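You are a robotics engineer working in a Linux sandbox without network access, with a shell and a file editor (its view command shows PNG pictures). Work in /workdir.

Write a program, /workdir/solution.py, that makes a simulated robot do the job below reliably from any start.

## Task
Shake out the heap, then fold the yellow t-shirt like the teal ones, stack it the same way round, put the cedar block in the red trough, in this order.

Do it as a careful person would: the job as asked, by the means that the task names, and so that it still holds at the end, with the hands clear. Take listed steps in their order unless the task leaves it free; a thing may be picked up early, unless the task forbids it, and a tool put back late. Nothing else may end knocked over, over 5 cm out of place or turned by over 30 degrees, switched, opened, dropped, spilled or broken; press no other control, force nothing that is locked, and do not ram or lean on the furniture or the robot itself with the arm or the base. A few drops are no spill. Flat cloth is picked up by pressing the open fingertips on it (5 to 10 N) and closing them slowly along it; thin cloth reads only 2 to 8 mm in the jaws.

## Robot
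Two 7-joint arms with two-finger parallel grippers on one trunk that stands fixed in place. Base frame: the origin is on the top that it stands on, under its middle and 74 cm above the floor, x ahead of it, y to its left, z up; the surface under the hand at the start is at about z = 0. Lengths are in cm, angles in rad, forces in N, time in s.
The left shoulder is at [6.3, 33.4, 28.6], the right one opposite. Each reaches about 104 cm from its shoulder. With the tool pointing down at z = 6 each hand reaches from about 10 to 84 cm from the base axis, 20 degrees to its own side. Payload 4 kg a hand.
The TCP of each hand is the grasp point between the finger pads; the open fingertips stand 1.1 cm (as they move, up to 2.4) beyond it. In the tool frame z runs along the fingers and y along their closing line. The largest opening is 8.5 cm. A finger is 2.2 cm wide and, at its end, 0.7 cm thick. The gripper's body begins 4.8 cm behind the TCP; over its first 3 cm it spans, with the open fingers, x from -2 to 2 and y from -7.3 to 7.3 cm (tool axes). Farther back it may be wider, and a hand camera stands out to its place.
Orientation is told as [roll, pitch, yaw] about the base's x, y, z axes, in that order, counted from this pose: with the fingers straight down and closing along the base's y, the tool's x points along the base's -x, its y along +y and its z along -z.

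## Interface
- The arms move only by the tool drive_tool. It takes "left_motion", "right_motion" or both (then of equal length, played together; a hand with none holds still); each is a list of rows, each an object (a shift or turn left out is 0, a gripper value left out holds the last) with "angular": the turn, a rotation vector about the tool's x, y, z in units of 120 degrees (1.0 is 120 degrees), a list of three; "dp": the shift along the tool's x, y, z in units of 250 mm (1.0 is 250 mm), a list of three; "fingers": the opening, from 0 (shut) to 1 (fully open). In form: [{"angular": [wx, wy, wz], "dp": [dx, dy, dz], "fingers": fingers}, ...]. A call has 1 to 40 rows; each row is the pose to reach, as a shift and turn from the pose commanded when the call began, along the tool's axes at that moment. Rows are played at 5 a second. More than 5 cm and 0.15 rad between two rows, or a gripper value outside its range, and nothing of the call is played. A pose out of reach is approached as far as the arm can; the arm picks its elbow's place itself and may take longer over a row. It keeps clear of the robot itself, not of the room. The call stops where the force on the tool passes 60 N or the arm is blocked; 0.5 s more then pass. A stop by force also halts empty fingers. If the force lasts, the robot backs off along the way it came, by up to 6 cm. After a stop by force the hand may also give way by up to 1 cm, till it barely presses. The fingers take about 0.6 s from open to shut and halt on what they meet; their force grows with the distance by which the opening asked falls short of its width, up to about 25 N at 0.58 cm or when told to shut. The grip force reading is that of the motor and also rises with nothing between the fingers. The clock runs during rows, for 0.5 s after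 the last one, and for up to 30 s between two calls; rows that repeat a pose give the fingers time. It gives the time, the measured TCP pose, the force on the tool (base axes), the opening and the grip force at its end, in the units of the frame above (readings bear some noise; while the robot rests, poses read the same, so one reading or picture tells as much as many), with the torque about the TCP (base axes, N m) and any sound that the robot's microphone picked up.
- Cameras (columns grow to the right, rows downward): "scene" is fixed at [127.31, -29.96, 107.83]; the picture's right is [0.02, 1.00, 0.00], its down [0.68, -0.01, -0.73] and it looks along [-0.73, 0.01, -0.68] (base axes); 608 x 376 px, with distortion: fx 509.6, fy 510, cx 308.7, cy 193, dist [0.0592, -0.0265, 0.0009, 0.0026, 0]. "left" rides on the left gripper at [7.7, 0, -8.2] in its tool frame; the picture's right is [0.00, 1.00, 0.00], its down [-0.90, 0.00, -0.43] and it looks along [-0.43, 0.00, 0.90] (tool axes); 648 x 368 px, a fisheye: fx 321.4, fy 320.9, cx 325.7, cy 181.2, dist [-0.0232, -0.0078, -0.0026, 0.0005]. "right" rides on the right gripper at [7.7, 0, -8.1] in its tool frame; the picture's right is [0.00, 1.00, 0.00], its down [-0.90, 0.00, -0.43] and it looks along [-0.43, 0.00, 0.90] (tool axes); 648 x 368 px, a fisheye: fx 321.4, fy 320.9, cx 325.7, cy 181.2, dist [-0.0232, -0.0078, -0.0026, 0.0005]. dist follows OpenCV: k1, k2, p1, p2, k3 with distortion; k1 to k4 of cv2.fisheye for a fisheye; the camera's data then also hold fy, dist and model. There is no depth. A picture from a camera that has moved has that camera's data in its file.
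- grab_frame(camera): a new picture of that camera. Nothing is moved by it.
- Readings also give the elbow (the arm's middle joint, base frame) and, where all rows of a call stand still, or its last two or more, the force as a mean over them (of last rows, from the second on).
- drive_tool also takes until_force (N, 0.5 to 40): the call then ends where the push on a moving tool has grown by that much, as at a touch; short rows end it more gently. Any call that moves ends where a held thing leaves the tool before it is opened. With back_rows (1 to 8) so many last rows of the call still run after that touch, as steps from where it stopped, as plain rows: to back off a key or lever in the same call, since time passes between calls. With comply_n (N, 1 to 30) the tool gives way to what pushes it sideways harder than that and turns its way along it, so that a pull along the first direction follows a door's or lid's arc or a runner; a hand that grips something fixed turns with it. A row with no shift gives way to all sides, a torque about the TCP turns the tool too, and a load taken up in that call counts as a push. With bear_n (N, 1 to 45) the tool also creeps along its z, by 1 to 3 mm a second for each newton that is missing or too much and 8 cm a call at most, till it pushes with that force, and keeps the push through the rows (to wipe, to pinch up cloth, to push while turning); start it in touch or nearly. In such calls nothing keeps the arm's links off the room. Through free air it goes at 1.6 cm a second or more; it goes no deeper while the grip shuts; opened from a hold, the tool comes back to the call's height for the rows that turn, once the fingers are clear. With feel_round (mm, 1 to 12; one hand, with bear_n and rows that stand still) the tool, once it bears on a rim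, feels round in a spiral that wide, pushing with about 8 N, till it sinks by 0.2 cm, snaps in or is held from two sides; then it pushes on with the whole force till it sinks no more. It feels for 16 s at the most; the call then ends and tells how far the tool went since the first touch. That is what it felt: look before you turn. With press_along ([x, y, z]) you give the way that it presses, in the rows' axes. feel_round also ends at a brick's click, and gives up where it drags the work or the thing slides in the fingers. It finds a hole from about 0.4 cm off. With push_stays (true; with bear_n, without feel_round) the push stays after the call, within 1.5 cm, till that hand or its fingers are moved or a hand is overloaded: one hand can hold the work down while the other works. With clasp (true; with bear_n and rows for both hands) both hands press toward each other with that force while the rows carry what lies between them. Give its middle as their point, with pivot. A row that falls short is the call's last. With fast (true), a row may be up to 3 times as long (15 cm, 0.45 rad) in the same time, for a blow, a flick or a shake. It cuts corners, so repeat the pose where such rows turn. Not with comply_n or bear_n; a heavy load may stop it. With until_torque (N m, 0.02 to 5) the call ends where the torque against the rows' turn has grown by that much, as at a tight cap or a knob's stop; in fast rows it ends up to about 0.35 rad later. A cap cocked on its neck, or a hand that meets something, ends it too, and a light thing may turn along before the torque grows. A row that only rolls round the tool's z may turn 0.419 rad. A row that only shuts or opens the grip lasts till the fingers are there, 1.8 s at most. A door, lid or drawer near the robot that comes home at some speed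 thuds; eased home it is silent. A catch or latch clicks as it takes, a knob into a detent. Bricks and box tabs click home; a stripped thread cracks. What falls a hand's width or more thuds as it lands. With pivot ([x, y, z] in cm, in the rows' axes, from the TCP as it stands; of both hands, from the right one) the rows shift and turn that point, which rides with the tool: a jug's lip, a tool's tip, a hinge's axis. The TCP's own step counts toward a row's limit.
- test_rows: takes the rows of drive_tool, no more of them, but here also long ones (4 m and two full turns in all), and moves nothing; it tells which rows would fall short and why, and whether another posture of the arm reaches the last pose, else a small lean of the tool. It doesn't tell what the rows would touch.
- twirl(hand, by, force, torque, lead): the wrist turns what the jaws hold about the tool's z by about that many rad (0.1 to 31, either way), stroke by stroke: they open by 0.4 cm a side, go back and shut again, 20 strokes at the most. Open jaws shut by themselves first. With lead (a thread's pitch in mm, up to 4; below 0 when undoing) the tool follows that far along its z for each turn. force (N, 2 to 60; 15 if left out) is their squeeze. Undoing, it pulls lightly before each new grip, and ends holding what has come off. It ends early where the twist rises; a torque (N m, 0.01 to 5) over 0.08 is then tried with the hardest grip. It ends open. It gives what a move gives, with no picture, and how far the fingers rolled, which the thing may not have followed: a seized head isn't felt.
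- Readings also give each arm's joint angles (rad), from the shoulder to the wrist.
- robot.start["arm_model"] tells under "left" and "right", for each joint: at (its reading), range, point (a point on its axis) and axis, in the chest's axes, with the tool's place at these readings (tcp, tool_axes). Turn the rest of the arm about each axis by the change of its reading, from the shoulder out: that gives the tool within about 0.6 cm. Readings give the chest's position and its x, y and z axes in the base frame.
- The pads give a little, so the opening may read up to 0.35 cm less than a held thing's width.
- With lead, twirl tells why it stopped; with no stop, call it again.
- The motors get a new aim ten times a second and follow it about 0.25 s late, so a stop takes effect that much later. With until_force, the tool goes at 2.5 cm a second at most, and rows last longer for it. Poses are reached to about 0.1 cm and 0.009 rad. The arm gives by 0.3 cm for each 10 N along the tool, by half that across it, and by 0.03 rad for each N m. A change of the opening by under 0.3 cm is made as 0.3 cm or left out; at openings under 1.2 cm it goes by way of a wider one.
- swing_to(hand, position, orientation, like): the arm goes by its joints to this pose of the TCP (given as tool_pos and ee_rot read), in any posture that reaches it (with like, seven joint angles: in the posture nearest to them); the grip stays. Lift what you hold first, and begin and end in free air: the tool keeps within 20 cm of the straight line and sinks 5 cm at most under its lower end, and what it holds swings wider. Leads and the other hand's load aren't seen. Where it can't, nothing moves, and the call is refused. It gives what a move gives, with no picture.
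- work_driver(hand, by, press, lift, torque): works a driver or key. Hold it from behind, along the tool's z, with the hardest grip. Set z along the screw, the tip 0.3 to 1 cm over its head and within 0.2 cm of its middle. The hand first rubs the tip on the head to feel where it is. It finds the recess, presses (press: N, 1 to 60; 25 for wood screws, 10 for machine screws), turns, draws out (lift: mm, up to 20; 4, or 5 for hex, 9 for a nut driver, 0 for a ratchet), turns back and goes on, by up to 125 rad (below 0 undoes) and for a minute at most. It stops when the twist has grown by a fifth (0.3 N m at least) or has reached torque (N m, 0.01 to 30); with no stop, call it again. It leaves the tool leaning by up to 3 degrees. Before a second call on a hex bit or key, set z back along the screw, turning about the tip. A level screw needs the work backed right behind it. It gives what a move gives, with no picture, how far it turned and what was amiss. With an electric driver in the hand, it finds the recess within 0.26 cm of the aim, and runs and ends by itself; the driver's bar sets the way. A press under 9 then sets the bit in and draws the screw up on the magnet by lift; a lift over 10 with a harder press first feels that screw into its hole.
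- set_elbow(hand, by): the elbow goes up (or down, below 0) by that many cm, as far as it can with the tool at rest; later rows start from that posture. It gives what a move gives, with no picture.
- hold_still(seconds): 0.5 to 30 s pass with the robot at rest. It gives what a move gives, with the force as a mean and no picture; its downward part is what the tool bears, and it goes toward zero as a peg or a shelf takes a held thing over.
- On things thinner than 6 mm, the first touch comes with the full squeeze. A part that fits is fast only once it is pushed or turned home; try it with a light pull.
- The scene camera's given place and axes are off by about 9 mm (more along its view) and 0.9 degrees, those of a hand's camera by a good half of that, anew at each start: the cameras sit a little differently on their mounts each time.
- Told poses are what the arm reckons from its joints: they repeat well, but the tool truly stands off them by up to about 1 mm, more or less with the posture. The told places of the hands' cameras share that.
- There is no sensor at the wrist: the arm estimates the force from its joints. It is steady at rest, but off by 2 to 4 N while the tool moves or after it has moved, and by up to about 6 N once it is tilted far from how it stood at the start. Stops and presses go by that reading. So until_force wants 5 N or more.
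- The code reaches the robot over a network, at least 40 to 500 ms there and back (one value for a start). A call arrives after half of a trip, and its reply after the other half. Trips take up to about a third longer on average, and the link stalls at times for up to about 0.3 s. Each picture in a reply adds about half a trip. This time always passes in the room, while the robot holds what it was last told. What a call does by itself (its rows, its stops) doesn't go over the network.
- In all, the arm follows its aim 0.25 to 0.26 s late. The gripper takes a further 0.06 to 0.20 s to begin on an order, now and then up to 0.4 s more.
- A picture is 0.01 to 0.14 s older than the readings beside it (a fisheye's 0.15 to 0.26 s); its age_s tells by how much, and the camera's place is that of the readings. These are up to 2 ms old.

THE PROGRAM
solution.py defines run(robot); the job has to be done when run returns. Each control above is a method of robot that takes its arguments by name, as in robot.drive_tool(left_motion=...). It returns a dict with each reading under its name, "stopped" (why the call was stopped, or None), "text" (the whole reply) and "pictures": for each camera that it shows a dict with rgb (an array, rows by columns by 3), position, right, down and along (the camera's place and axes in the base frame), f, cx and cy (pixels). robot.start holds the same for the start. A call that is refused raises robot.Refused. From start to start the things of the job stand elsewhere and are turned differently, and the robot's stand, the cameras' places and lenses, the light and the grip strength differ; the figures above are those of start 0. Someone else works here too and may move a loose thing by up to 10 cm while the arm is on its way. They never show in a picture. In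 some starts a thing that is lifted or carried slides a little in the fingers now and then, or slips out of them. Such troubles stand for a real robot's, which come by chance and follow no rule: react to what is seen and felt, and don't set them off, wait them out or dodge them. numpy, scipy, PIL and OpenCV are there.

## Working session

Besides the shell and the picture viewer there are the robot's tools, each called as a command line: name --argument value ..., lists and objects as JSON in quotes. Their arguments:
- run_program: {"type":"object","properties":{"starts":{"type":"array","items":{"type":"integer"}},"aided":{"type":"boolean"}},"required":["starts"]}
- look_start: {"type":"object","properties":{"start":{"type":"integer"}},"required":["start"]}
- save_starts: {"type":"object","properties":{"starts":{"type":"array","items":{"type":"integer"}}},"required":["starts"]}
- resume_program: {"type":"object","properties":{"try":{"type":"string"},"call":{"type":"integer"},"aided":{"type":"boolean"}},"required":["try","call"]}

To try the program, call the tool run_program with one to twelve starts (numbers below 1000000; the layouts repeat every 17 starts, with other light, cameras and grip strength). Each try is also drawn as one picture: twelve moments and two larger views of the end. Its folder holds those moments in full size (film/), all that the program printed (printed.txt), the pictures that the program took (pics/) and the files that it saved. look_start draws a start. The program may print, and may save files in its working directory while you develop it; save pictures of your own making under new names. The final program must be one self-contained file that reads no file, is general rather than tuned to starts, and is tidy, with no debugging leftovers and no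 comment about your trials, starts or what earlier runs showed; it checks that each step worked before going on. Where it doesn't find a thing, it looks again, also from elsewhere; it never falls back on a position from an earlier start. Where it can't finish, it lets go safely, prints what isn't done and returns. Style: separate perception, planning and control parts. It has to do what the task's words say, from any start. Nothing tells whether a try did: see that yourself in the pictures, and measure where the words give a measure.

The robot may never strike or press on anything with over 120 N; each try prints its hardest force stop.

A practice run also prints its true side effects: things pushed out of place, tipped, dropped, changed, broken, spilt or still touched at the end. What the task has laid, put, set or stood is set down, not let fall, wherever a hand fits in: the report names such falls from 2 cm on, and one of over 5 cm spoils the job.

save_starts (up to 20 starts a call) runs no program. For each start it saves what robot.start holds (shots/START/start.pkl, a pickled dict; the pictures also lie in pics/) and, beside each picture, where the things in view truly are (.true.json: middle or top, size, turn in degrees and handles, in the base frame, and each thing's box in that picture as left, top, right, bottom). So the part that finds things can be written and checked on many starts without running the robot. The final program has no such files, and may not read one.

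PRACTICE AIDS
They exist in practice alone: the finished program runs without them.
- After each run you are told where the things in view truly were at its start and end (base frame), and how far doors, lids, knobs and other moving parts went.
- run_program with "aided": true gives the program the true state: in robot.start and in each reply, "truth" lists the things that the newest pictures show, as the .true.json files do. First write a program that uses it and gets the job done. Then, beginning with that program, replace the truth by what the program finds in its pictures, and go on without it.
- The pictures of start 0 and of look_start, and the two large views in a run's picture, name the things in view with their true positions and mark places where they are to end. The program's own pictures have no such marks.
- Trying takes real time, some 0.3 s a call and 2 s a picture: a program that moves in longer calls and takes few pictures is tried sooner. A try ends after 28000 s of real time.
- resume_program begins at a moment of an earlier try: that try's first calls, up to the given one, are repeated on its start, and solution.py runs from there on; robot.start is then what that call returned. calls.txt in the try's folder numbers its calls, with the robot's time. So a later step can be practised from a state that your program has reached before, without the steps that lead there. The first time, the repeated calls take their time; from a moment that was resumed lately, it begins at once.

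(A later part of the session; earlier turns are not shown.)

```bash
cd /workdir; cat src/27_things.py src/30_reach.py
```

```text
def find_pile(view):
    """The outline of the teal pile."""
    piles = view.blobs(view.lit & (view.redness < -0.5), 100.0)
    return view.outline(piles[0]) if piles else None


def find_pile_print(view):
    """The place of the red print on the top teal shirt."""
    for pile in view.blobs(view.lit & (view.redness < -0.5), 100.0):
        for patch in view.blobs(pile & (view.redness > 0.0), 8.0):
            return view.xy[patch].mean(axis=0)
    return None


def find_trough(view):
    """The frame and size of the trough's red floor, which a thing in it may cut in two."""
    red = view.morph(view.lit & (view.redness > 0.7) & (view.warmth < 0.1), cv2.MORPH_OPEN, 1.5)
    parts = view.blobs(red, 15.0)
    for first, second in combinations_with_replacement(parts, 2):
        frame, size = view.rectangle(first | second)
        if 4.5 < size[0] < 8.5 and 20.0 < size[1] < 26.0:
            return frame, size
    return None


BLOCK_SIZE, BLOCK_HEIGHT = np.array([3.6, 5.0]), 2.4


def find_block(view):
    """The frame of the cedar block; y runs along its long side."""
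    brown = view.lit & (view.redness < 0.72) & (view.warmth > -0.08)
    brown &= view.warmth < np.minimum(view.redness, 0.3)
    found = []
    for least_redness in (0.1, 0.14, 0.18, 0.23):
        cedar = view.morph(brown & (view.redness > least_redness), cv2.MORPH_OPEN, 1.2)
        for blob in view.blobs(cedar, 9.0):
            frame, size = view.rectangle(blob)
            off = abs(size - BLOCK_SIZE).max() + 4.0 * (1.0 - view.area(blob) / size.prod())
            if off < 2.0 and np.percentile(view.redness[blob], 80) > 0.2:
                found.append((off, frame))
    return min(found, key=lambda item: item[0])[1] if found else None


def find_clutter(view):
    """Points of the orange napkin."""
    orange = view.lit & (view.redness > 0.17) & (view.warmth > 0.32)
    return view.xy[view.morph(orange, cv2.MORPH_OPEN, 0.6)][::7]


def remounted(camera, error):
    """The camera's data after a shift and a turn, both given in its own axes."""
    axes = np.column_stack([camera[axis] for axis in ("right", "down", "along")])
    right, down, along = (axes @ Rotation.from_rotvec(error[3:], degrees=True).as_matrix()).T
    return {**camera, "position": camera["position"] + axes @ error[:3],
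            "right": right, "down": down, "along": along}


def fit_mount(sightings):
    """A camera's mounting error, from (camera, place) sightings of one landmark.

    Also gives the landmark and the mean misfit in pixels.
    """
    def misfit(numbers):
        return np.concatenate([np.subtract(project(remounted(camera, numbers[:6]), numbers[6:]),
                                           project(camera, place)) for camera, place in sightings])

    best = optimize.least_squares(lambda numbers: np.r_[misfit(numbers), 1.5 * numbers[:6]],
                                  np.r_[np.zeros(6), sightings[0][1]], loss="soft_l1").x
    return best[:6], best[6:], float(abs(misfit(best)).mean())


# ======================================================================================
# Planning
# ======================================================================================

UPPER_ARM, FOREARM, HAND_LENGTH, SHOULDER_HEIGHT = 42.1, 31.4, 31.0, 28.6
HAND_SPHERES = np.array([(0, 0, -1, 3), (0, 4.5, -6.5, 2.8), (0, -4.5, -6.5, 2.8), (8.5, 3, -10, 3),
                         (8.5, -3, -10, 3), (0, 0, -12, 4.8), (0, 0, -18, 4.8), (0, 0, -25, 4.8),
                         (0, 0, -31, 5.5)], float)
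POSTS = (((0.0, 0.0), 7.0, 10.0), ((0.0, 0.0), 3.5, 200.0),
         (SHOULDER["left"], 7.0, 36.0), (SHOULDER["right"], 7.0, 36.0))


def easy_yaw(hand, xy):
    """The yaw at which the last joint stands in the middle of its range."""
    return heading(np.asarray(xy[:2]) - SHOULDER[hand]) + 180.0


def in_reach(hand, tool_pose):
    fingers = tool_axes(tool_pose)[:, 2]
    wrist = tool_pose[:3] - HAND_LENGTH * fingers - np.r_[SHOULDER[hand], SHOULDER_HEIGHT]
    span = length(wrist)
    if not 25.0 < span < 72.0 or abs(tool_pose[3] - heading(wrist) - 180.0) > 165.0:
        return False
    rise = np.arcsin(wrist[2] / span) - np.arccos(
        (FOREARM ** 2 + span ** 2 - UPPER_ARM ** 2) / (2 * FOREARM * span))
    forearm = np.r_[normed(wrist[:2]) * np.cos(rise), np.sin(rise)]
    return forearm @ fingers > np.cos(np.radians(111.0))


def leaned_to_reach(hand, tool_pose):
    """The pose with as little more lean as the arm needs to get there."""
    outward = normed(tool_pose[:2] - SHOULDER[hand])
    for lean in sorted(range(-24, 46, 3), key=abs):
        leaned = shifted(tool_pose, np.r_[0, 0, 0, 0, lean * outward])
        if in_reach(hand, leaned):
            return leaned
    return tool_pose


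def hand_spheres(tool_pose):
    return tool_pose[:3] + HAND_SPHERES[:, :3] @ tool_axes(tool_pose).T, HAND_SPHERES[:, 3]


def has_room(tool_pose):
    centres, radii = hand_spheres(tool_pose)
    lowest = centres[:, 2] - radii
    hits = (centres[:, :2] @ V + radii > FAR_EDGE) & (lowest < 17.0)
    for place, radius, height in POSTS:
        hits |= (length(centres[:, :2] - place) < radius + radii) & (lowest < height)
    return not hits.any()


def possible(hand, tool_pose):
    return in_reach(hand, tool_pose) and has_room(tool_pose)


def hands_apart(poses):
    (left, radii), (right, _) = (hand_spheres(poses[hand]) for hand in HANDS)
    return (length(left[:, None] - right) - radii - radii[:, None]).min() > 2.0


def elbow_swing(hand, poses):
    """How many rad a hand's elbow goes outward to leave room for the other hand."""
    if OTHER[hand] not in poses:
        return 0.0
    arm = np.linspace(SHOULDER[hand], poses[hand][:2], 10)[:7]
    return 0.8 if length(arm - poses[OTHER[hand]][:2]).min() < 20.0 else 0.0


def view_pose(target, height, yaw, lean=(0.0, 0.0)):
    """The tool pose that puts its camera above a target."""
    turned_only = pose((0, 0), 0, yaw, lean)
    return shifted(turned_only, np.r_[target, height] - tool_axes(turned_only) @ CAMERA_IN_TOOL)


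class Tray:
    """The tray with the pile in one part and the trough as the other."""

    def __init__(self, pile, pile_top, trough, trough_size):
        self.pile, self.pile_top, self.trough, self.trough_size = pile, pile_top, trough, trough_size
        ends = [pile.frame.to_base(SQUARE * pile.size), trough.to_base(SQUARE * trough_size)]
        local = trough.to_local(np.vstack(ends))
        low, high = local.min(axis=0) - 0.8, local.max(axis=0) + 0.8
        self.region = Region(trough.to_base((low + high) / 2 + SQUARE * (high - low)))

    def wall_distance(self, points):
        """The room round points on the table or in the trough; below 0 elsewhere in the tray."""
        in_trough = (self.trough_size / 2 - abs(self.trough.to_local(points))).min(axis=-1)
        return np.maximum(self.region.outside(points), in_trough)

    def trough_yaw(self):
        """The yaw at which the fingers close along the trough, the camera away from the pile."""
        away = heading(self.trough.origin - self.pile.frame.origin) + 180.0
        return nearest_turn(heading(self.trough.up) + 90.0, away, 180.0)


class Grip:
    """A pinch just inside the cloth's edge, closing across that edge."""

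    def __init__(self, edge_point, inward, depth, lean=(0.0, 0.0)):
        self.place, self.inward, self.lean = edge_point + depth * inward, inward, lean

    @classmethod
    def on(cls, cloth, edge_point, depth=0.9):
        sharpness = max(0.5 - cloth.bluntness(edge_point), 0.0)
        return cls(edge_point, cloth.inward(edge_point), depth + 2.4 * sharpness)

    def poses(self, hand, tray):
        """The tool poses that a hand can pinch in, each with a cost."""
        if tray.region.outside([self.place])[0] < 3.0:
            return []
        easy = easy_yaw(hand, self.place)
        square = nearest_turn(heading(self.inward) + 90.0, easy, 180.0)
        lean = leaned_to_reach(hand, pose(self.place, 2.5, easy, self.lean))[4:]
        if length(lean - self.lean) > 10.0:
            return []
        options = [(abs(skew) * 6.0, pose(self.place, 2.5, square + half + skew, lean))
                   for half in (0, -180, 180) for skew in (0, -10, 10, -22, 22, -40, 40, -65, 65)]
        return [(cost + abs(p[3] - easy), p) for cost, p in options if possible(hand, p)]


class Pinch:
    """The grips and the tool poses of one hand or of both."""

    def __init__(self, grips, poses):
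        self.grips, self.poses = grips, poses


class Bar:
    """Two hands that move as if a bar joined them; its heading runs from right to left."""

    def __init__(self, poses):
        self.first = poses
        between = poses["left"][:2] - poses["right"][:2]
        self.heading, self.span = nearest_turn(heading(between), 90.0), length(between)
        self.middle = poses["right"][:2] + between / 2

    def poses(self, middle, z, bar_heading, span=None, lean=(0.0, 0.0)):
        half = unit(bar_heading) * (span or self.span) / 2
        return {hand: leaned_to_reach(hand, pose(
            middle + side * half, z, self.first[hand][3] + bar_heading - self.heading, lean))
            for hand, side in zip(HANDS, (1, -1))}


def plan_pair(grips, tray, later):
    """A pinch of two grips by both hands such that the poses that follow it are possible too."""
    options = []
    for left, right in (grips, grips[::-1]):
        crossing = abs(nearest_turn(heading(left.place - right.place), 90.0) - 90.0)
        if crossing < 95.0:
            options += [(crossing + a + b, Pinch({"left": left, "right": right}, {"left": p, "right": q}))
                        for a, p in left.poses("left", tray) for b, q in right.poses("right", tray)]
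    for _, pinch in sorted(options, key=lambda option: option[0]):
        if hands_apart(pinch.poses) and all(
                hands_apart(then) and all(possible(hand, then[hand]) for hand in HANDS)
                for then in later(pinch)):
            return pinch
    return None
```

```bash
cd /workdir; cat src/32_plans.py
```

```text
class Runway:
    """A line along which cloth that hangs so far below the hands is drawn onto the table."""

    def __init__(self, end, direction, drop, lean=0.0):
        self.direction, self.drop = direction, drop
        self.bar_heading = nearest_turn(heading(direction) + 90.0, 90.0, 180.0)
        self.stations = [(end - (drop - 1.0) * direction, drop + 2.0, 0.0 * direction),
                         (end - 5.0 * direction, 6.0, -lean * direction),
                         (end, 3.0, -lean * direction)]

    def poses(self, bar, span=None):
        return [bar.poses(xy, z, self.bar_heading, span, lean) for xy, z, lean in self.stations]


# The shirt is folded face down, lying where both hands reach all of it.
WORK_MIDDLE, HEM_PLACE, HEMWARD = table_point(27, 23), table_point(44.5, 29.5), unit(-25.0)
ONE_HAND_WAY = {"left": Runway(table_point(6, 22), -U, 42.0),
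                "right": Runway(table_point(53, 27), U, 48.0)}
WIDE_WAY = Runway(table_point(30, 38), V, 34.0)
TURN_OVER_WAY = Runway(table_point(27, 40), unit(50.0), 39.0)

# Places on the pattern by which two hands can hold the shirt spread out.
Hold = namedtuple("Hold", "marks at_corners way")
HOLDS = {"shoulders": Hold([(-11.5, 35.4), (11.5, 35.4)], False,
                           Runway(HEM_PLACE - 34.5 * HEMWARD, -HEMWARD, 36.0)),
         "hem": Hold([(-14.3, 0), (14.3, 0)], True, Runway(HEM_PLACE - HEMWARD, HEMWARD, 37.0, 20.0)),
         "one side": Hold([(14.3, 0), (18.5, 29)], True, TURN_OVER_WAY),
         "other side": Hold([(-14.3, 0), (-18.5, 29)], True, TURN_OVER_WAY),
         "sleeves": Hold([(-22, 29.8), (22, 29.8)], True, WIDE_WAY)}
Spread = namedtuple("Spread", "name pinch way widest")


def tips_toward(cloth, direction):
    """The outline's points, those first that stand out most in a direction."""
    return cloth.edge[np.argsort(10.0 * cloth.bluntness(cloth.edge) - cloth.edge @ direction)]


def plan_hang(cloth, tray, direction):
    """One hand's pinch of a tip of the cloth."""
    for tip in tips_toward(cloth, direction):
        grip = Grip.on(cloth, tip, 1.2)
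        for hand in ("right", "left"):
            options = grip.poses(hand, tray)
            if options:
                return Pinch({hand: grip}, {hand: min(options, key=lambda option: option[0])[1]})
    return None


def plan_lift_from_tray(cloth, tray):
    """A pinch of cloth that lies on the pile or in the trough, clear of the tray's walls."""
    places = [(tray.pile.frame.to_base((x, y)), tray.pile_top + 1.4) for x in (-5, 0, 5) for y in (-7, 0, 7)]
    places += [(tray.trough.to_base((0, y)), 2.0) for y in (-7, 0, 7)]
    place, surface = min(places, key=lambda item: cloth.region.outside([item[0]])[0])
    return pose(place, 24.0, tray.trough_yaw()), surface


def plan_spread(name, grips, tray, way, widest):
    pinch = plan_pair(grips, tray, lambda option: way.poses(Bar(option.poses))[::-2])
    return pinch and Spread(name, pinch, way, widest)


def plan_stretch(cloth, tray):
    """A spread by both ends of a long bundle."""
    grips = [Grip.on(cloth, tips_toward(cloth, side * U)[0], 1.2) for side in (1, -1)]
    return plan_spread("ends", grips, tray, WIDE_WAY, 50.0)


def plan_hold(cloth, layout, tray, name):
    hold, grips = HOLDS[name], []
    if not layout.lies_free(hold.marks).all():
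        return None
    for place in layout.to_base(hold.marks):
        distance = length(cloth.edge - place)
        nearest = np.argmin(distance + 14.0 * hold.at_corners * cloth.bluntness(cloth.edge))
        if distance[nearest] > 4.5:
            return None
        grips.append(Grip.on(cloth, cloth.edge[nearest]))
    widest = length(np.subtract(*hold.marks)) + 6.0 if cloth.area > 750.0 else 50.0
    return plan_spread(name, grips, tray, hold.way, None if cloth.area > FLAT_AREA else widest)


def holds_to_try(cloth, layout, last):
    """The holds that bring a shirt nearer to lying flat and face down, best first."""
    names = list(HOLDS)
    belly, chest = layout.to_base([(0, 10), (0, 20)])
    if cloth.area > FLAT_AREA and cloth.print_place is not None and (belly - chest) @ HEMWARD > 8.0:
        near_side = min(names[2:4], key=lambda name: layout.to_base(HOLDS[name].marks).sum(axis=0) @ V)
        names.insert(0, near_side)
    return [name for name in names if name != last or "side" in name]


FLAT_AREA = 1000.0
HALF_WIDTH_AT_HEM, HALF_WIDTH_AT_CHEST = 7.8, 7.5
LOOSE_FOLD = np.array([1.2, 1.0])  # a fresh fold's outline is so much larger than the pressed pile's
PRINT_BELOW_COLLAR = 11.6

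# The pinch: its opening, how much cloth it takes, and how the hands splay and tilt toward each other.
# The arc: its height by its radius, its last lean and height, and the stroke that follows it.
FoldStyle = namedtuple("FoldStyle", "opening bite splay tilt arch lean landing wipe")
SIDE_FOLD = FoldStyle(2.4, 1.8, 0.0, 0.0, 0.75, 25.0, 3.4, 0.0)
CROSS_FOLD = FoldStyle(3.0, 2.2, 18.0, 4.0, 0.78, 8.0, 4.2, 3.5)


class Fold:
    """Two hands carry an edge over in an arc, each to its mirror place across the crease."""

    def __init__(self, pinch, radii, direction, style):
        self.pinch, self.radii, self.direction, self.style = pinch, radii, direction, style

    def poses(self, progress):
        over, up = (1.0 - np.cos(np.pi * progress)) / 2, np.sin(np.pi * progress)
        style, poses = self.style, {}
        for hand, grip in self.pinch.grips.items():
            radius = self.radii[grip]
            poses[hand] = leaned_to_reach(hand, pose(
                grip.place + style.opening / 2 * grip.inward + 2 * radius * over * self.direction,
                2.7 + (style.landing - 2.7) * over + max(style.arch * radius, 3.0) * up,
                self.pinch.poses[hand][3], grip.lean - style.lean * progress * self.direction))
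        return poses


def plan_fold(cloth, tray, crease, direction, style):
    """A fold in a direction, about the line through two points."""
    radii, along = {}, normed(crease[1] - crease[0])
    for point, side in zip(crease, (1, -1)):
        reach = cloth.reach(point, -direction)
        grip = Grip(point - reach * direction, turned(direction, side * style.splay),
                    style.bite - style.opening / 2, side * style.tilt * along)
        radii[grip] = reach - style.bite * grip.inward @ direction
    if min(radii.values()) < 1.0:
        return None
    pinch = plan_pair(list(radii), tray, lambda option: [
        Fold(option, radii, direction, style).poses(progress) for progress in (1.0, 0.5)])
    return pinch and Fold(pinch, radii, direction, style)


def plan_side_fold(cloth, shirt, tray, side):
    crease = shirt.to_base([(side * HALF_WIDTH_AT_HEM, 2.2), (side * HALF_WIDTH_AT_CHEST, 28.5)])
    return plan_fold(cloth, tray, crease, -side * shirt.across, SIDE_FOLD)


def plan_cross_fold(cloth, strip, tray):
    """The shoulders are pinched between the collar and the side creases, which are too stiff."""
    x = strip.size[0] / 2 - 2.0
    crease = strip.frame.to_base([(-x, -1.0), (x, -1.0)])
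    return plan_fold(cloth, tray, crease, -strip.frame.up, CROSS_FOLD)


def foldable_frame(cloth, layout, tray, tries):
    """The shirt's frame if it lies flat, face down and in reach; many tries make it less fussy."""
    if cloth.area < FLAT_AREA or cloth.print_place is not None:
        return None
    shirt, misfit = fit_body(cloth, layout)
    sleeves = min(cloth.reach(shirt.to_base((0, 28.5)), side * shirt.across) for side in (1, -1))
    ease = 0.2 * max(tries - 3, 0)
    if misfit > 1.2 + ease or sleeves < 16.0 - ease or shirt.up @ HEMWARD > -0.9:
        return None
    return shirt if all(plan_side_fold(cloth, shirt, tray, side) for side in (1, -1)) else None


def side_is_folded(cloth, shirt, side):
    edge = [cloth.reach(shirt.to_base((0, y)), side * shirt.across) for y in range(2, 35, 2)]
    return 7.0 < min(edge) and max(edge) < 10.3


def untidiness(cloth, packet, pile):
    """By how many cm a folded shirt's worst feature exceeds what still counts as neat."""
    if cloth.print_place is None:
        return np.inf
    print_off = packet.frame.to_local(cloth.print_place) - (0.0, packet.size[1] / 2 - PRINT_BELOW_COLLAR)
    sticking_out = (abs(packet.frame.to_local(cloth.edge)) - packet.size / 2).max()
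    return max(*(abs(packet.size - pile.size - LOOSE_FOLD) - (1.4, 1.6)), *(abs(print_off) - (1.4, 1.5)),
               sticking_out - 1.1, packet.ragged - 1.7)


def misplacement(packet, pile):
    """By how many cm a stacked shirt's worst corner exceeds what still counts as flush."""
    corners = pile.frame.to_local(packet.frame.to_base(SQUARE * packet.size))
    return abs(corners - SQUARE * (pile.size + LOOSE_FOLD)).max() - 1.8


class Carry:
    """Both hands take a packet by its sides, near the collar, and lay it crease first."""

    ROW, DEPTH, TILT, OPENING = 2.6, 1.0, 20.0, 5.4
    LANDING = ((-7.0, 17.0), (-7.0, 15.0), (-2.4, 10.3), (-0.6, 6.5), (-0.6, 3.9))

    def __init__(self, packet, tray):
        self.frame, self.span, self.tray = packet.frame, packet.size[0] - 2 * self.DEPTH, tray

    def _poses(self, frame, ahead, z, back_lean):
        return {hand: leaned_to_reach(hand, pose(
            frame.to_base((-side * self.span / 2, self.ROW + ahead)), z, heading(frame.up) + 180.0,
            frame.direction((side * self.TILT, -back_lean)))) for hand, side in zip(HANDS, (1, -1))}

    def above_packet(self):
        return self._poses(self.frame, 0.0, 21.0, 22.0)

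    def landing(self):
        return [self._poses(self.tray.pile.frame, ahead, self.tray.pile_top + z, 26.0)
                for ahead, z in self.LANDING]


def plan_pats(packet, tray):
    """Poses at which the open fingertips pat the stacked shirt flat, from collar to crease."""
    x, z = packet.size[0] / 2 - 6.5, tray.pile_top + 1.2 + tip_reach(FULL_OPENING)
    return [pose(packet.frame.to_base((side * x, y)), z, heading(packet.frame.up) + 180.0)
            for y in (3.5, 0.8, -1.9, -4.6, -7.0) for side in (1, -1)]


def plan_block_grasp(block, clutter, tray):
    """The pose and the width at which the fingers have most room round the block."""
    options = []
    for width, closing, bonus in zip(BLOCK_SIZE, (block.across, block.up), (0.0, 0.3)):
        fingers = block.origin + np.outer([-1, 1], closing) * (width / 2 + 1.6)
        room = min(tray.wall_distance(fingers).min(), 3.0,
                   length(fingers[:, None] - clutter).min(initial=9.0))
        away = heading(block.origin - tray.pile.frame.origin) + 180.0
        yaw = nearest_turn(nearest_turn(heading(closing) + 90.0, away, 180.0), easy_yaw("right", block.origin))
        grasp = pose(block.origin, 0.5 + tip_reach(width), yaw)
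        options.append((room + bonus + 9.0 * possible("right", grasp), grasp, width))
    return max(options, key=lambda option: option[0])[1:]


def plan_block_way(grasp, tray):
    """A low way from the grasp, round the stack and along the trough to above its middle."""
    trough, height = tray.trough, grasp[2] + 4.0
    entry = trough.to_base((0.0, np.clip(trough.to_local(grasp[:2])[1], -15.0, 15.0)))
    return [at_height(grasp, height), pose(entry, height, tray.trough_yaw()),
            pose(trough.origin, height - 0.5, tray.trough_yaw())]


def lies_in_trough(block, tray):
    corners = tray.trough.to_local(block.to_base(SQUARE * BLOCK_SIZE))
    return bool((abs(corners) < tray.trough_size / 2 + 0.7).all())
```

```bash
cd /workdir; cat src/40_control.py src/45_moves.py
```

```text
# ======================================================================================
# Control
# ======================================================================================

class StepFailed(Exception):
    """A step did not have the effect that it was meant to have."""


class Leg:
    """One straight stretch of a move: goal poses and openings by hand."""

    def __init__(self, poses=None, openings=None, rows=1):
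        self.poses, self.openings, self.rows = poses or {}, openings or {}, rows


class Arms:
    """Moves in the base frame, on top of the robot's tool-frame rows."""

    PARKED = {"left": pose((30, 44), 32, 190), "right": pose((46, -42), 32, 170)}

    def __init__(self, robot):
        self.robot, self.reading = robot, robot.start
        self.yaw = {h: heading(self.position(h)[:2] - SHOULDER[h]) + 180.0 for h in HANDS}

    def position(self, hand):
        return np.array(self.reading[hand + "_tool_pos"], float)

    def axes(self, hand):
        return Rotation.from_euler("xyz", self.reading[hand + "_ee_rot"]).as_matrix() @ FINGERS_DOWN

    def opening(self, hand):
        return self.reading[hand + "_opening"]

    def pose(self, hand):
        axes = self.axes(hand)
        lean = normed(axes[:2, 2]) * np.degrees(np.arccos(np.clip(-axes[2, 2], -1, 1)))
        yaw = heading((lean_matrix(lean).T @ axes @ FINGERS_DOWN)[:, 0])
        return np.r_[self.position(hand), nearest_turn(yaw, self.yaw[hand]), lean]

    def poses(self, hands):
        return {hand: self.pose(hand) for hand in hands}

    def _paths(self, legs, step, turn):
        hands = [h for h in HANDS if any(h in leg.poses or h in leg.openings for leg in legs)]
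        now, paths = self.poses(hands), {hand: [] for hand in hands}
        for leg in legs:
            change = {h: leg.poses.get(h, now[h]) - now[h] for h in hands}
            need = [max(length(c[:3]) / step, (abs(c[3]) + length(c[4:])) / turn)
                    for c in change.values()]
            count = max(leg.rows, int(np.ceil(max(need))))
            for h in hands:
                paths[h] += [(now[h] + change[h] * (k + 1) / count, leg.openings.get(h))
                             for k in range(count)]
                now[h] = now[h] + change[h]
        return paths

    def _rows(self, hand, path):
        origin, to_tool, rows = self.position(hand), self.axes(hand).T, []
        for goal, opening in path:
            turn = Rotation.from_matrix(to_tool @ tool_axes(goal)).as_rotvec(degrees=True)
            row = {"dp": (to_tool @ (goal[:3] - origin) / 25.0).tolist(),
                   "angular": (turn / 120.0).tolist()}
            if opening is not None:
                row["fingers"] = float(np.clip(opening / FULL_OPENING, 0.0, 1.0))
            rows.append(row)
        return rows

    def drive(self, *legs, step=4.5, slack=3.0, **options):
        """Plays the legs. Fails where a hand ends off its goal, unless a touch is to end it."""
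        pace = 3 if options.get("fast") else 1
        paths = self._paths(legs, step * pace, 7.5 * pace)
        for first in range(0, len(next(iter(paths.values()))), 40):
            part = {hand: path[first:first + 40] for hand, path in paths.items()}
            try:
                self.reading = self.robot.drive_tool(
                    **{h + "_motion": self._rows(h, path) for h, path in part.items()}, **options)
            except self.robot.Refused as refusal:
                raise StepFailed(f"a move was refused: {refusal}") from None
            self.yaw.update({h: path[-1][0][3] for h, path in part.items()})
            if "until_force" in options and self.reading["stopped"]:
                return
            off = max(length(path[-1][0][:3] - self.position(h)) for h, path in part.items())
            if off > slack:
                raise StepFailed(self.reading["stopped"] or "a hand fell short of its goal")

    def travel(self, hand, goal, elbow_out=0.0):
        """Takes a hand through free air to a pose, with the elbow up or so many rad outward."""
        if length(self.pose(hand) - goal) < 1.0:
            return
        bearing = heading(goal[:2] - SHOULDER[hand])
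        side = 1.0 if hand == "left" else -1.0
        like = [-side * np.radians(bearing) - elbow_out, 0.5, -elbow_out, 1.5, 0.0, 1.1,
                side * np.radians(np.clip(180.0 + bearing - goal[3], -170.0, 170.0))]
        orientation = Rotation.from_matrix(tool_axes(goal) @ FINGERS_DOWN).as_euler("xyz")
        try:
            self.reading = self.robot.swing_to(hand=hand, position=goal[:3].tolist(),
                                               orientation=orientation.tolist(),
                                               like=[float(q) for q in like])
            self.yaw[hand] = goal[3]
        except self.robot.Refused:
            self.drive(Leg({hand: goal}))
        if length(self.position(hand) - goal[:3]) > 2.0:
            raise StepFailed("a hand did not arrive")

    def park(self, hand):
        self.travel(hand, self.PARKED[hand])

    def set_opening(self, hands, opening):
        if any(abs(self.opening(hand) - opening) > 0.4 for hand in hands):
            self.drive(Leg(openings=dict.fromkeys(hands, opening)))

    def holds_cloth(self, hand):
        return 0.08 < self.opening(hand) < 2.2

    def check_hold(self, hands):
        if not all(self.holds_cloth(hand) for hand in hands):
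            raise StepFailed("the cloth is not in the fingers")

    def pinch(self, goals, opening, surface=0.7, force=7.0, slides=None):
        """Presses the open fingertips on the cloth and closes them, sliding so far meanwhile."""
        spread = dict.fromkeys(goals, opening)
        touch = surface + tip_reach(opening)
        self.drive(*(Leg({h: at_height(goal, z) for h, goal in goals.items()}, spread)
                     for z in (touch + 5.0, touch + 1.5, touch)))
        here, closing = self.poses(goals), []
        widths = np.linspace(opening, 0.0, int(round(opening / 0.8)) + 1)[1:]
        for row, width in enumerate([*widths, 0.0, 0.0]):
            # The slight turn keeps a row from waiting for the fingers.
            closing.append(Leg({h: shifted(here[h], np.r_[
                (1.0 - width / opening) * (slides[h] if slides else np.zeros(2)), 0, 0.6 * (-1) ** row])
                for h in goals}, dict.fromkeys(goals, width)))
        self.drive(Leg(openings=spread, rows=2), *closing, bear_n=force, slack=5.0)

    def release(self, hands, opening=3.2, wipes=None):
        """Opens the fingers, strokes them so far over the cloth, and lifts them clear."""
        wiped = {h: shifted(p, wipes[h] if wipes else []) for h, p in self.poses(hands).items()}
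        backed = {h: shifted(p, -4.0 * tool_axes(p)[:, 2]) for h, p in wiped.items()}
        raised = {h: leaned_to_reach(h, at_height(p, max(20.0, p[2]))) for h, p in backed.items()}
        self.drive(Leg(openings=dict.fromkeys(hands, opening)), Leg(wiped, rows=3), Leg(backed, rows=2),
                   Leg(raised), slack=10.0)


class Eyes:
    """Takes the pictures. The right hand's camera does the measuring."""

    # Yaw, lean and the landmark's place in the tool frame, for finding the camera's mount.
    SIGHTS = ((150, (10, -6), (0, 0, 34)), (60, (0, 0), (2, -14, 20)), (15, (0, -18), (0, 0, 13)),
              (70, (-20, 0), (-2, 8, 16)), (150, (0, 0), (-2, 16, 28)), (150, (0, 0), (2, -16, 20)),
              (230, (10, 18), (0, 0, 12)), (240, (-6, 12), (-2, 16, 34)), (295, (-14, 10), (1, 0, 24)))

    def __init__(self, arms):
        self.arms, self.mount = arms, np.zeros(6)

    def view(self, camera, centre, half_size, z):
        picture = self.arms.robot.grab_frame(camera=camera)["pictures"][camera]
        return TopView(remounted(picture, self.mount) if camera == "right" else picture,
                       centre, half_size, z)

    def look_down(self, target, height, z, half_size=26.0, hand="right", yaw=None):
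        """The top view from a hand's camera straight above a target."""
        yaw = easy_yaw(hand, target) if yaw is None else yaw
        self.arms.travel(hand, leaned_to_reach(hand, view_pose(target, height, yaw, -18.0 * unit(yaw))))
        self.arms.set_opening([hand], FULL_OPENING)
        return self.view(hand, target, half_size, z)

    def search(self, find, z):
        """Looks over the whole table, from one place after another, and yields what is found."""
        for target in (None, table_point(30, 24), table_point(64, 0), table_point(62, 28)):
            found = find(self.view("scene", table_point(40, 13), (48, 40), z) if target is None
                         else self.look_down(target, 50.0, z, 38.0))
            if found is not None:
                yield found

    def calibrate(self, near):
        """Finds the right camera's mount from the pile's print; gives that print's place."""
        landmark, sightings = np.r_[near, 4.5], []
        for yaw, lean, in_tool in self.SIGHTS:
            sight = pose((0, 0), 0, yaw, lean)
            sight[:3] = landmark - tool_axes(sight) @ in_tool
            if possible("right", sight):
                self.arms.travel("right", sight)
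                view = self.view("right", landmark[:2], 22.0, landmark[2])
                place = find_pile_print(view)
                if place is not None:
                    landmark = np.r_[place, landmark[2]]
                    sightings.append((view.camera, landmark))
        if len(sightings) >= 6:
            mount, landmark, misfit = fit_mount(sightings)
            if misfit < 1.0:
                self.mount = mount
                return landmark
        return None

    def tray(self, near, pile_top):
        for turn in (0, 60, -60):
            view = self.look_down(near + 4.0 * V, 46.0, pile_top - 0.8, 30.0,
                                  yaw=easy_yaw("right", near) + turn)
            outline, mark = find_pile(view), find_pile_print(view)
            trough = find_trough(TopView(view.camera, near, 34.0, 1.1))
            if mark is not None and trough:
                return Tray(Packet(outline, outline.mean(axis=0) - mark), pile_top, *trough)
        raise StepFailed("the pile and the trough are not in view")

    def trough(self, tray):
        """The tray, with its trough measured anew from straight above if all of it shows."""
        found = find_trough(self.look_down(tray.trough.origin, 34.0, 0.5, 20.0, yaw=tray.trough_yaw()))
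        return Tray(tray.pile, tray.pile_top, *found) if found else tray

    def block(self, last_seen):
        """The block from close above, and the clutter round it."""
        searched = (rough.origin for rough in self.search(find_block, BLOCK_HEIGHT / 2))
        for place in chain(last_seen, searched):
            for turn in (0, 70, -70):
                view = self.look_down(place, 30.0, BLOCK_HEIGHT, 18.0, yaw=easy_yaw("right", place) + turn)
                block = find_block(view)
                if block and length(block.origin - place) < 4.0:
                    return block, find_clutter(view)
                place = block.origin if block else place
        raise StepFailed("the cedar block is not in view")

    def cloth(self, z=0.7):
        """The shirt in the work area, or else from close above wherever it lies."""
        self.arms.park("left")
        cloth = find_cloth(self.look_down(table_point(27, 23), 56.0, z, (42.0, 34.0), yaw=225.0))
        if cloth and cloth.centre @ V > 8.0 and abs(cloth.centre @ U - 28.0) < 22.0:
            return cloth
        return self.heap()

    def heap(self):
        for rough in self.search(find_cloth, 3.0):
            hand = "left" if rough.centre @ U < 40.0 else "right"
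            self.arms.park(OTHER[hand])
            yaw = 180.0 if rough.centre[0] < 25.0 else easy_yaw(hand, rough.centre)
            hover = pose(rough.centre + [max(21.0 - rough.centre[0], 0.0), 2.0], 30.0, yaw)
            self.arms.travel(hand, leaned_to_reach(hand, hover))
            self.arms.set_opening([hand], FULL_OPENING)
            cloth = find_cloth(self.view(hand, rough.centre, 28.0, 1.5))
            if cloth:
                return cloth
        raise StepFailed("the yellow shirt is not in view")


def take(arms, pinch, opening=3.2, slide=0.0):
    """Pinches the cloth; a hand that comes up empty tries again, deeper in."""
    for hand in HANDS:
        if hand not in pinch.poses:
            arms.park(hand)
    for hand in sorted(pinch.poses, reverse=True):
        arms.travel(hand, at_height(pinch.poses[hand], 18.0), elbow_swing(hand, pinch.poses))
    hands = list(pinch.poses)
    for deeper in (0.0, 0.8, 1.8):
        arms.pinch({h: shifted(pinch.poses[h], deeper * pinch.grips[h].inward) for h in hands},
                   opening, slides={h: slide * pinch.grips[h].inward for h in hands})
        hands = [hand for hand in hands if not arms.holds_cloth(hand)]
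        if not hands:
            return
        arms.drive(Leg({h: at_height(p, 8.0) for h, p in arms.poses(hands).items()}))
    raise StepFailed("the pinch caught no cloth")


def take_from_tray(arms, above, surface):
    arms.park("left")
    arms.travel("right", above)
    arms.pinch({"right": above}, 4.8, surface=surface)
    arms.drive(Leg({"right": at_height(above, 40.0)}))
    arms.check_hold(["right"])


def shake_and_lay(arms, hand):
    """Lets the shirt hang from one hand, shakes it and draws it out along the table."""
    way, here = ONE_HAND_WAY[hand], arms.pose(hand)
    top, *descent = [leaned_to_reach(hand, pose(xy, z, easy_yaw(hand, xy))) for xy, z, _ in way.stations]
    lifted = shifted(at_height(here, max(26.0, here[2])), 6.0 * normed(WORK_MIDDLE - here[:2]))
    arms.drive(Leg({hand: lifted}), Leg({hand: top}))
    arms.check_hold([hand])
    shake(arms, {hand: top}, {hand: shifted(top, np.r_[10.0 * way.direction, -2.0])}, 3)
    arms.drive(*(Leg({hand: goal}) for goal in descent))
    arms.release([hand], 4.0)


def shake(arms, here, there, times):
    arms.drive(*[Leg(poses) for poses in (there, there, here, here)] * times, fast=True, slack=6.0)
    arms.check_hold(here)


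def spread_out(arms, spread):
    """Lifts the shirt in both hands, pulls it taut, shakes it and lays it down."""
    take(arms, spread.pinch)
    bar, way = Bar(arms.poses(HANDS)), spread.way
    height, span = way.drop + 5.0, bar.span
    arms.drive(*(Leg(bar.poses(bar.middle + (WORK_MIDDLE - bar.middle) * t, 12.0 + (height - 12.0) * t ** 0.7,
                               bar.heading + (way.bar_heading - bar.heading) * t))
                 for t in np.linspace(0, 1, 5)))
    arms.check_hold(HANDS)
    if spread.widest:
        arms.drive(Leg(bar.poses(WORK_MIDDLE, height, way.bar_heading, spread.widest)),
                   until_force=5, step=1.0)
        span = length(arms.position("left") - arms.position("right")) - 1.6
    taut = bar.poses(WORK_MIDDLE, height, way.bar_heading, span)
    arms.drive(Leg(taut))
    shake(arms, taut, bar.poses(WORK_MIDDLE - 9.0 * way.direction, height - 3.0, way.bar_heading, span), 2)
    arms.drive(*(Leg(poses) for poses in way.poses(bar, span)))
    arms.release(HANDS)


def fold_over(arms, fold):
    if fold is None:
        raise StepFailed("the edge to be folded is out of reach")
    take(arms, fold.pinch, fold.style.opening, fold.style.opening / 2)
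    arms.drive(*(Leg(fold.poses(progress)) for progress in np.linspace(0.1, 1.0, 10)), step=3.0)
    arms.release(HANDS, 2.5, dict.fromkeys(HANDS, fold.style.wipe * fold.direction))


def take_packet(arms, carry, thickness):
    """Pinches both sides of the packet, and lets go again unless each hand holds so much."""
    above = carry.above_packet()
    arms.travel("right", above["right"], elbow_out=0.8)
    arms.travel("left", above["left"])
    arms.pinch(above, carry.OPENING, surface=1.4, force=8.0)
    if min(arms.opening(hand) for hand in HANDS) < thickness:
        arms.release(HANDS, carry.OPENING)
        return False
    carry.span = length(arms.position("left") - arms.position("right")) - 0.8
    return True


def lay_on_pile(arms, carry):
    above_pile, *descent = carry.landing()
    for poses in (carry.above_packet(), above_pile):
        arms.drive(Leg(poses), step=3.0)
        arms.check_hold(HANDS)
    arms.drive(*(Leg(poses) for poses in descent), step=1.5, slack=1.5)
    arms.release(HANDS, carry.OPENING)
    arms.drive(Leg({"left": pose(WORK_MIDDLE, 30.0, arms.pose("left")[3])}))
    arms.park("left")


def pat(arms, pats):
    arms.travel("right", at_height(pats[0], 16.0))
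    arms.drive(*(Leg({"right": shifted(goal, (0.0, 0.0, lift))}, {"right": FULL_OPENING})
                 for goal in pats for lift in (5.2, 0.0, 0.0, 5.2)), step=1.8)


def let_go(arms):
    """After a failed step: lays down what the hands still hold and lifts them clear."""
    holding = [h for h in HANDS if arms.holds_cloth(h) and arms.position(h)[2] > 6.0]
    for hand in HANDS:
        if hand not in holding[-1:]:
            arms.release([hand], max(arms.opening(hand), 4.0))
    for hand in holding[-1:]:
        arms.park(OTHER[hand])
        shake_and_lay(arms, hand)


def move_block(arms, grasp, width, way):
    """From just above the block: grips it, carries it along a way and sets it down."""
    def check_grip():
        if not BLOCK_HEIGHT - 0.4 < arms.opening("right") < width + 0.7:
            raise StepFailed("the block is not in the fingers")

    try:
        arms.drive(Leg({"right": grasp}), until_force=10, step=1.0)
        if arms.position("right")[2] > grasp[2] + 0.8:
            raise StepFailed("the fingers met something beside the block")
        arms.drive(Leg(openings={"right": 0.0}))
        check_grip()
        arms.drive(*(Leg({"right": goal}) for goal in way), step=2.5)
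        check_grip()
    finally:
        here = arms.pose("right")
        if here[2] > grasp[2] + 3.0 and arms.opening("right") > 1.5:
            arms.drive(Leg({"right": at_height(here, grasp[2])}), until_force=8, step=0.5)
        arms.release(["right"], width + 2.4)
```

```bash
cd /workdir; cat src/50_task.py; cat dev/hook.py dev/trace.py dev/cap.py dev/b.sh dev/s.sh
```

```text
# ======================================================================================
# The job
# ======================================================================================

class Job:
    """The steps of the task; each looks at its result before the next one begins."""

    def __init__(self, robot):
        self.arms = Arms(robot)
        self.eyes, self.tray = Eyes(self.arms), None
        self.moves_left = 70

    def study_tray(self):
        for outline in self.eyes.search(find_pile, 4.0):
            landmark = self.eyes.calibrate(outline.mean(axis=0))
            if landmark is not None:
                self.tray = self.eyes.tray(landmark[:2], landmark[2])
                return
        raise StepFailed("the teal pile is not in view")

    def recover(self, failure):
        print("A step failed:", failure)
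        for _ in range(2):
            with suppress(StepFailed):
                return let_go(self.arms)
        self.arms.release(HANDS, 4.0)

    def hang(self, cloth, direction):
        """Shakes the shirt out by a tip; gives the direction in which its lowest tip now lies."""
        pinch, hand = plan_hang(cloth, self.tray, direction), "right"
        if pinch:
            hand, = pinch.poses
            take(self.arms, pinch, 3.4)
        elif self.tray.region.outside([cloth.centre])[0] < 3.0:
            take_from_tray(self.arms, *plan_lift_from_tray(cloth, self.tray))
        else:
            raise StepFailed("no edge of the shirt is in reach")
        shake_and_lay(self.arms, hand)
        return -ONE_HAND_WAY[hand].direction

    def lay_flat(self, cloth):
        """Shakes and spreads the shirt till it lies flat, face down, where it can be folded."""
        last, tail, hangs, spreads = None, None, 0, 0
        while self.moves_left > 0:
            self.moves_left -= 1
            cloth = cloth or self.eyes.cloth()
            layout, spread = recognise(cloth), None
            shirt = layout and foldable_frame(cloth, layout, self.tray, spreads)
            if shirt:
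                return cloth, shirt
            if layout and spreads < (9 if cloth.area > FLAT_AREA else 4):
                plans = (plan_hold(cloth, layout, self.tray, name)
                         for name in holds_to_try(cloth, layout, last))
                spread = next(filter(None, plans), None)
            if not spread and hangs >= (2 if np.ptp(cloth.edge @ U) > 41.0 else 3):
                spread = plan_stretch(cloth, self.tray)
            try:
                if spread:
                    last, tail, hangs, spreads = spread.name, -spread.way.direction, 0, spreads + 1
                    spread_out(self.arms, spread)
                else:
                    last, hangs, spreads = None, hangs + 1, 0
                    tail = self.hang(cloth, 0.3 * normed(WORK_MIDDLE - cloth.centre) if tail is None else tail)
            except StepFailed as failure:
                self.recover(failure)
                tail, hangs = unit(137.0 * self.moves_left), 0
            cloth = None
        raise StepFailed("the shirt does not come to lie flat")

    def fold(self, cloth, shirt):
        """Folds both sides in and the collar end over the hem."""
        for side in (1, -1):
            fold_over(self.arms, plan_side_fold(cloth, shirt, self.tray, side))
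            cloth = self.eyes.cloth()
            if not side_is_folded(cloth, shirt, side):
                raise StepFailed("a side fold is crooked")
        fold_over(self.arms, plan_cross_fold(cloth, Packet(cloth.edge, shirt.up), self.tray))

    def stack(self, collar, allowance):
        """Lays the folded shirt on the pile, provided that it is neat."""
        self.tray = self.eyes.tray(self.tray.pile.frame.origin, self.tray.pile_top)
        for thickness in (0.5, 0.42, 0.3):
            cloth = self.eyes.cloth(1.5)
            packet = Packet(cloth.edge, collar)
            if untidiness(cloth, packet, self.tray.pile) > allowance:
                raise StepFailed("the fold is not neat")
            carry = Carry(packet, self.tray)
            if take_packet(self.arms, carry, thickness):
                return lay_on_pile(self.arms, carry)
        raise StepFailed("the pinch does not catch the folded shirt")

    def check_stack(self, allowance):
        pile = self.tray.pile
        for turn in (0, 70):
            cloth = find_cloth(self.eyes.look_down(pile.frame.origin, 42.0, self.tray.pile_top + 1.2,
                                                   yaw=easy_yaw("right", pile.frame.origin) + turn))
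            packet = cloth and Packet(cloth.edge, pile.frame.up)
            if packet and max(untidiness(cloth, packet, pile), misplacement(packet, pile)) <= allowance:
                return packet
        raise StepFailed("the shirt does not lie neatly on the pile")

    def tidy_shirt(self):
        """Shakes out, folds and stacks the shirt; begins anew where the result is not neat."""
        self.study_tray()
        heap = self.eyes.heap()
        for allowance in (0.0, 0.0, 0.1, 0.2, 0.4, 0.6):
            (cloth, shirt), heap = self.lay_flat(heap), None
            try:
                self.fold(cloth, shirt)
                self.stack(-shirt.up, allowance)
                pat(self.arms, plan_pats(self.check_stack(allowance + 1.0), self.tray))
                self.check_stack(allowance)
                return
            except StepFailed as failure:
                self.recover(failure)
        raise StepFailed("no fold came out neat")

    def fetch_block(self, block, clutter):
        grasp, width = plan_block_grasp(block, clutter, self.tray)
        self.arms.travel("right", at_height(grasp, 15.0))
        self.arms.drive(Leg({"right": at_height(grasp, 6.5)}, {"right": width + 2.4}, rows=3))
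        again = find_block(self.eyes.view("right", block.origin, 14.0, 0.75 * BLOCK_HEIGHT))
        if again and length(again.origin - block.origin) > 1.5:
            raise StepFailed("the block has been moved")
        move_block(self.arms, grasp, width, plan_block_way(grasp, self.tray))

    def put_block(self):
        self.tray, last_seen = self.eyes.trough(self.tray), []
        for tries_left in range(8, -1, -1):
            block, clutter = self.eyes.block(last_seen)
            if lies_in_trough(block, self.tray):
                return
            if not tries_left:
                raise StepFailed("the block does not get into the trough")
            try:
                self.fetch_block(block, clutter)
            except StepFailed as failure:
                print("A step failed:", failure)
            last_seen = [self.arms.position("right")[:2]]

    def withdraw(self):
        for hand in HANDS:
            with suppress(StepFailed):
                self.arms.park(hand)


def run(robot):
    job = Job(robot)
    to_do = [(job.tidy_shirt, "shaking out, folding and stacking the yellow t-shirt"),
             (job.put_block, "putting the cedar block in the red trough")]
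    try:
        while to_do:
            to_do[0][0]()
            del to_do[0]
    except StepFailed as failure:
        with suppress(StepFailed):
            job.recover(failure)
        print("Not done:", "; ".join(name for _, name in to_do))
    job.withdraw()

# ---- development hook ----
import time as _time, pickle as _pickle, os as _os, builtins as _b, traceback as _tb
def print(*a):
    with open("log.txt","a") as f: _b.print(*a,file=f)
class _Proxy:
    def __init__(s,r):
        s._r=r; s.Refused=r.Refused; s.start=r.start; s.n=0; s.k=0; s.t0=_time.time(); s.truth=None; s.tag=""; s.all={}
        if "left_tool_pos" not in s.start: s.start=s.hold_still(seconds=.5)
        s._truth(s.start)
    def _truth(s,r):
        for t in r.get("truth") or []:
            s.all[t["name"]]=t
            if t["name"].startswith("yellow"): s.truth=t
    def __getattr__(s,name):
        def f(**kw):
            s.k+=1
            try: r=getattr(s._r,name)(**kw)
            except s.Refused as e: print(f"#{s.k} {name} REFUSED",str(e)[:200]); raise
            if name=="grab_frame":
                s.n+=1; s._truth(r); c=kw["camera"]
                s.last=f"s{s.n:02d}_{c}_{s.tag}"; cam=r["pictures"][c]
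                _pickle.dump({"cam":remounted(cam,_G["job"].eyes.mount) if c=="right" and "job" in _G else cam,"truth":r.get("truth"),"call":s.k},open(s.last+".pkl","wb"))
                t=s.truth if r.get("truth") else None
                print(f"#{s.k} SHOT {s.n} {c} {s.tag}", *( [t.get("own_corners"),t.get("neck"),t.get("lies_open"),t.get("top_z")] if t else []))
            elif name=="test_rows":
                if "short" in r["text"]: print(f"#{s.k} test:",r["text"][:160])
            else:
                hs=[h for h in HANDS if h+"_motion" in kw or kw.get("hand")==h]
                ex=[l[:170] for l in r["text"].split("\n") if not l.startswith(("time","left_","right_","chest","left joints","right joints","stops so far"))]
                print(f"#{s.k} {name[:5]} t{r['time']:.0f} w{_time.time()-s.t0:.0f}",*[f"{h[0]}{np.round(r[h+'_tool_pos'],1).tolist()} f{r[h+'_ft_force']} o{r[h+'_opening']} g{r[h+'_gripper_force']:.0f} q{np.round(r[h+'_joint angles'],1)[[0,2,6]].tolist()}".replace(", ",",") for h in hs],*(["!!",*ex] if ex else []))
            return r
        return f
_run=run
def run(robot):
    try: _run(_Proxy(robot))
    except Exception: print("CRASH",_tb.format_exc())

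# ---- development tracing ----
_G={}
def _r(x): return np.round(x,1).tolist()
def _wrap(name,before=None,after=None,owner=None):
    f=getattr(owner,name) if owner else globals()[name]
    def g(*a,**k):
        if before: before(*a,**k)
        r=f(*a,**k)
        if after: after(r,*a,**k)
        return r
    if owner: setattr(owner,name,g)
    else: globals()[name]=g
def _tag(t): _G["robot"].tag=t.replace(" ","")
def _mark(arms,pinch,*a,**k):
    with open(_G["robot"].last+".txt","a") as f:
        for p in pinch.poses.values(): _b.print(*p[:2],file=f)
_wrap("__init__",after=lambda r,s,robot:_G.update(robot=robot,job=s),owner=Job)
_wrap("take",before=_mark,after=lambda r,arms,p,*a,**k:print("took",[arms.opening(h) for h in p.poses]))
_wrap("shake_and_lay",before=lambda a,h:(print("DO hang"),_tag("hang")))
_wrap("spread_out",before=lambda a,s:(print("DO",s.name),_tag(s.name)))
_wrap("fold_over",before=lambda a,f:(print("DO fold"),_tag("fold")))
_wrap("take_packet",after=lambda r,a,c,t:(print("DO carry",r,[a.opening(h) for h in HANDS]),_tag("stack")))
_wrap("pat",before=lambda *a:(print("DO pat"),_tag("patted")))
_wrap("untidiness",after=lambda r,c,p,pile:print("NEAT",_r(r),_r(p.size),"out",_r((abs(p.frame.to_local(c.edge))-p.size/2).max()),"rag",_r(p.ragged),"pr",c.print_place is not None and _r(p.frame.to_local(c.print_place)-(0,p.size[1]/2-11.6)),"z",_G["robot"].truth and _G["robot"].truth["top_z"]))
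_wrap("misplacement",after=lambda r,p,pile:print("PLACE",_r(r),_r(pile.frame.to_local(p.frame.origin)),_r(heading(p.frame.up)-heading(pile.frame.up))))
_wrap("fetch_block",before=lambda *a:print("DO fetch"),owner=Job)
_wrap("tray",before=lambda *a:_tag("tray"),after=lambda r,s,*a:print("MOUNT",np.round(s.mount,2).tolist(),_r(r.pile.frame.origin),_r(r.pile_top),_tag("packet") or ""),owner=Eyes)
_wrap("put_block",before=lambda *a:(print("DO block"),_tag("block")),owner=Job)
_wrap("recognise",after=lambda r,c:print("SEE",round(c.area),r and round(float(r.cost(c)),2),"up" if c.print_place is not None else ""))
_wrap("fit_body",after=lambda r,c,l:print("BODY",_r(r[1]),_r([c.reach(r[0].to_base((0,28.5)),s*r[0].across) for s in (1,-1)])))
_wrap("side_is_folded",after=lambda r,c,F,s:print("SIDE",r,_r([c.reach(F.to_base((0,y)),s*F.across) for y in (2,18,30)])))
_wrap("__init__",after=lambda r,s,*a:print("PACKET",_r(s.frame.origin),_r(heading(s.frame.up)),_r(s.size),_r(s.collar_offset),_r(s.ragged)),owner=Packet)
# stop at the first refold or after a long flattening
_lf=Job.lay_flat
def _capped(s,c):
    if c is None: raise RuntimeError("cap")
    s.moves_left=16
    return _lf(s,c)
Job.lay_flat=_capped
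#!/bin/bash
cd /workdir; cat src/[1-5]*.py dev/trace.py "$@" dev/hook.py > solution.py; python3 -c "import ast;ast.parse(open('solution.py').read())"; python3 -m pyflakes solution.py 2>/dev/null | head; date
#!/bin/bash
date; for d in "$@"; do echo -n "${d##*start}: "; grep -E "^[^# ]" $d/log.txt | grep -v -E "^(took|MOUNT|PACKET${X:+|$X})" | sed -E 's/^SEE //; s/^DO />/; s/ None//; s/, /,/g; s/A step failed/FAIL/' | cut -c1-${W:-90} | tr '\n' ' ' | tr -s ' '; grep -o " t[0-9]* w[0-9]*" $d/log.txt | tail -1; done
for d in "$@"; do grep -h -o -E "(!!|REFUSED).*" $d/log.txt; done | grep -v "changed by as much" | sed -E 's/[0-9.]+/N/g' | cut -c1-100 | sort | uniq -c
```

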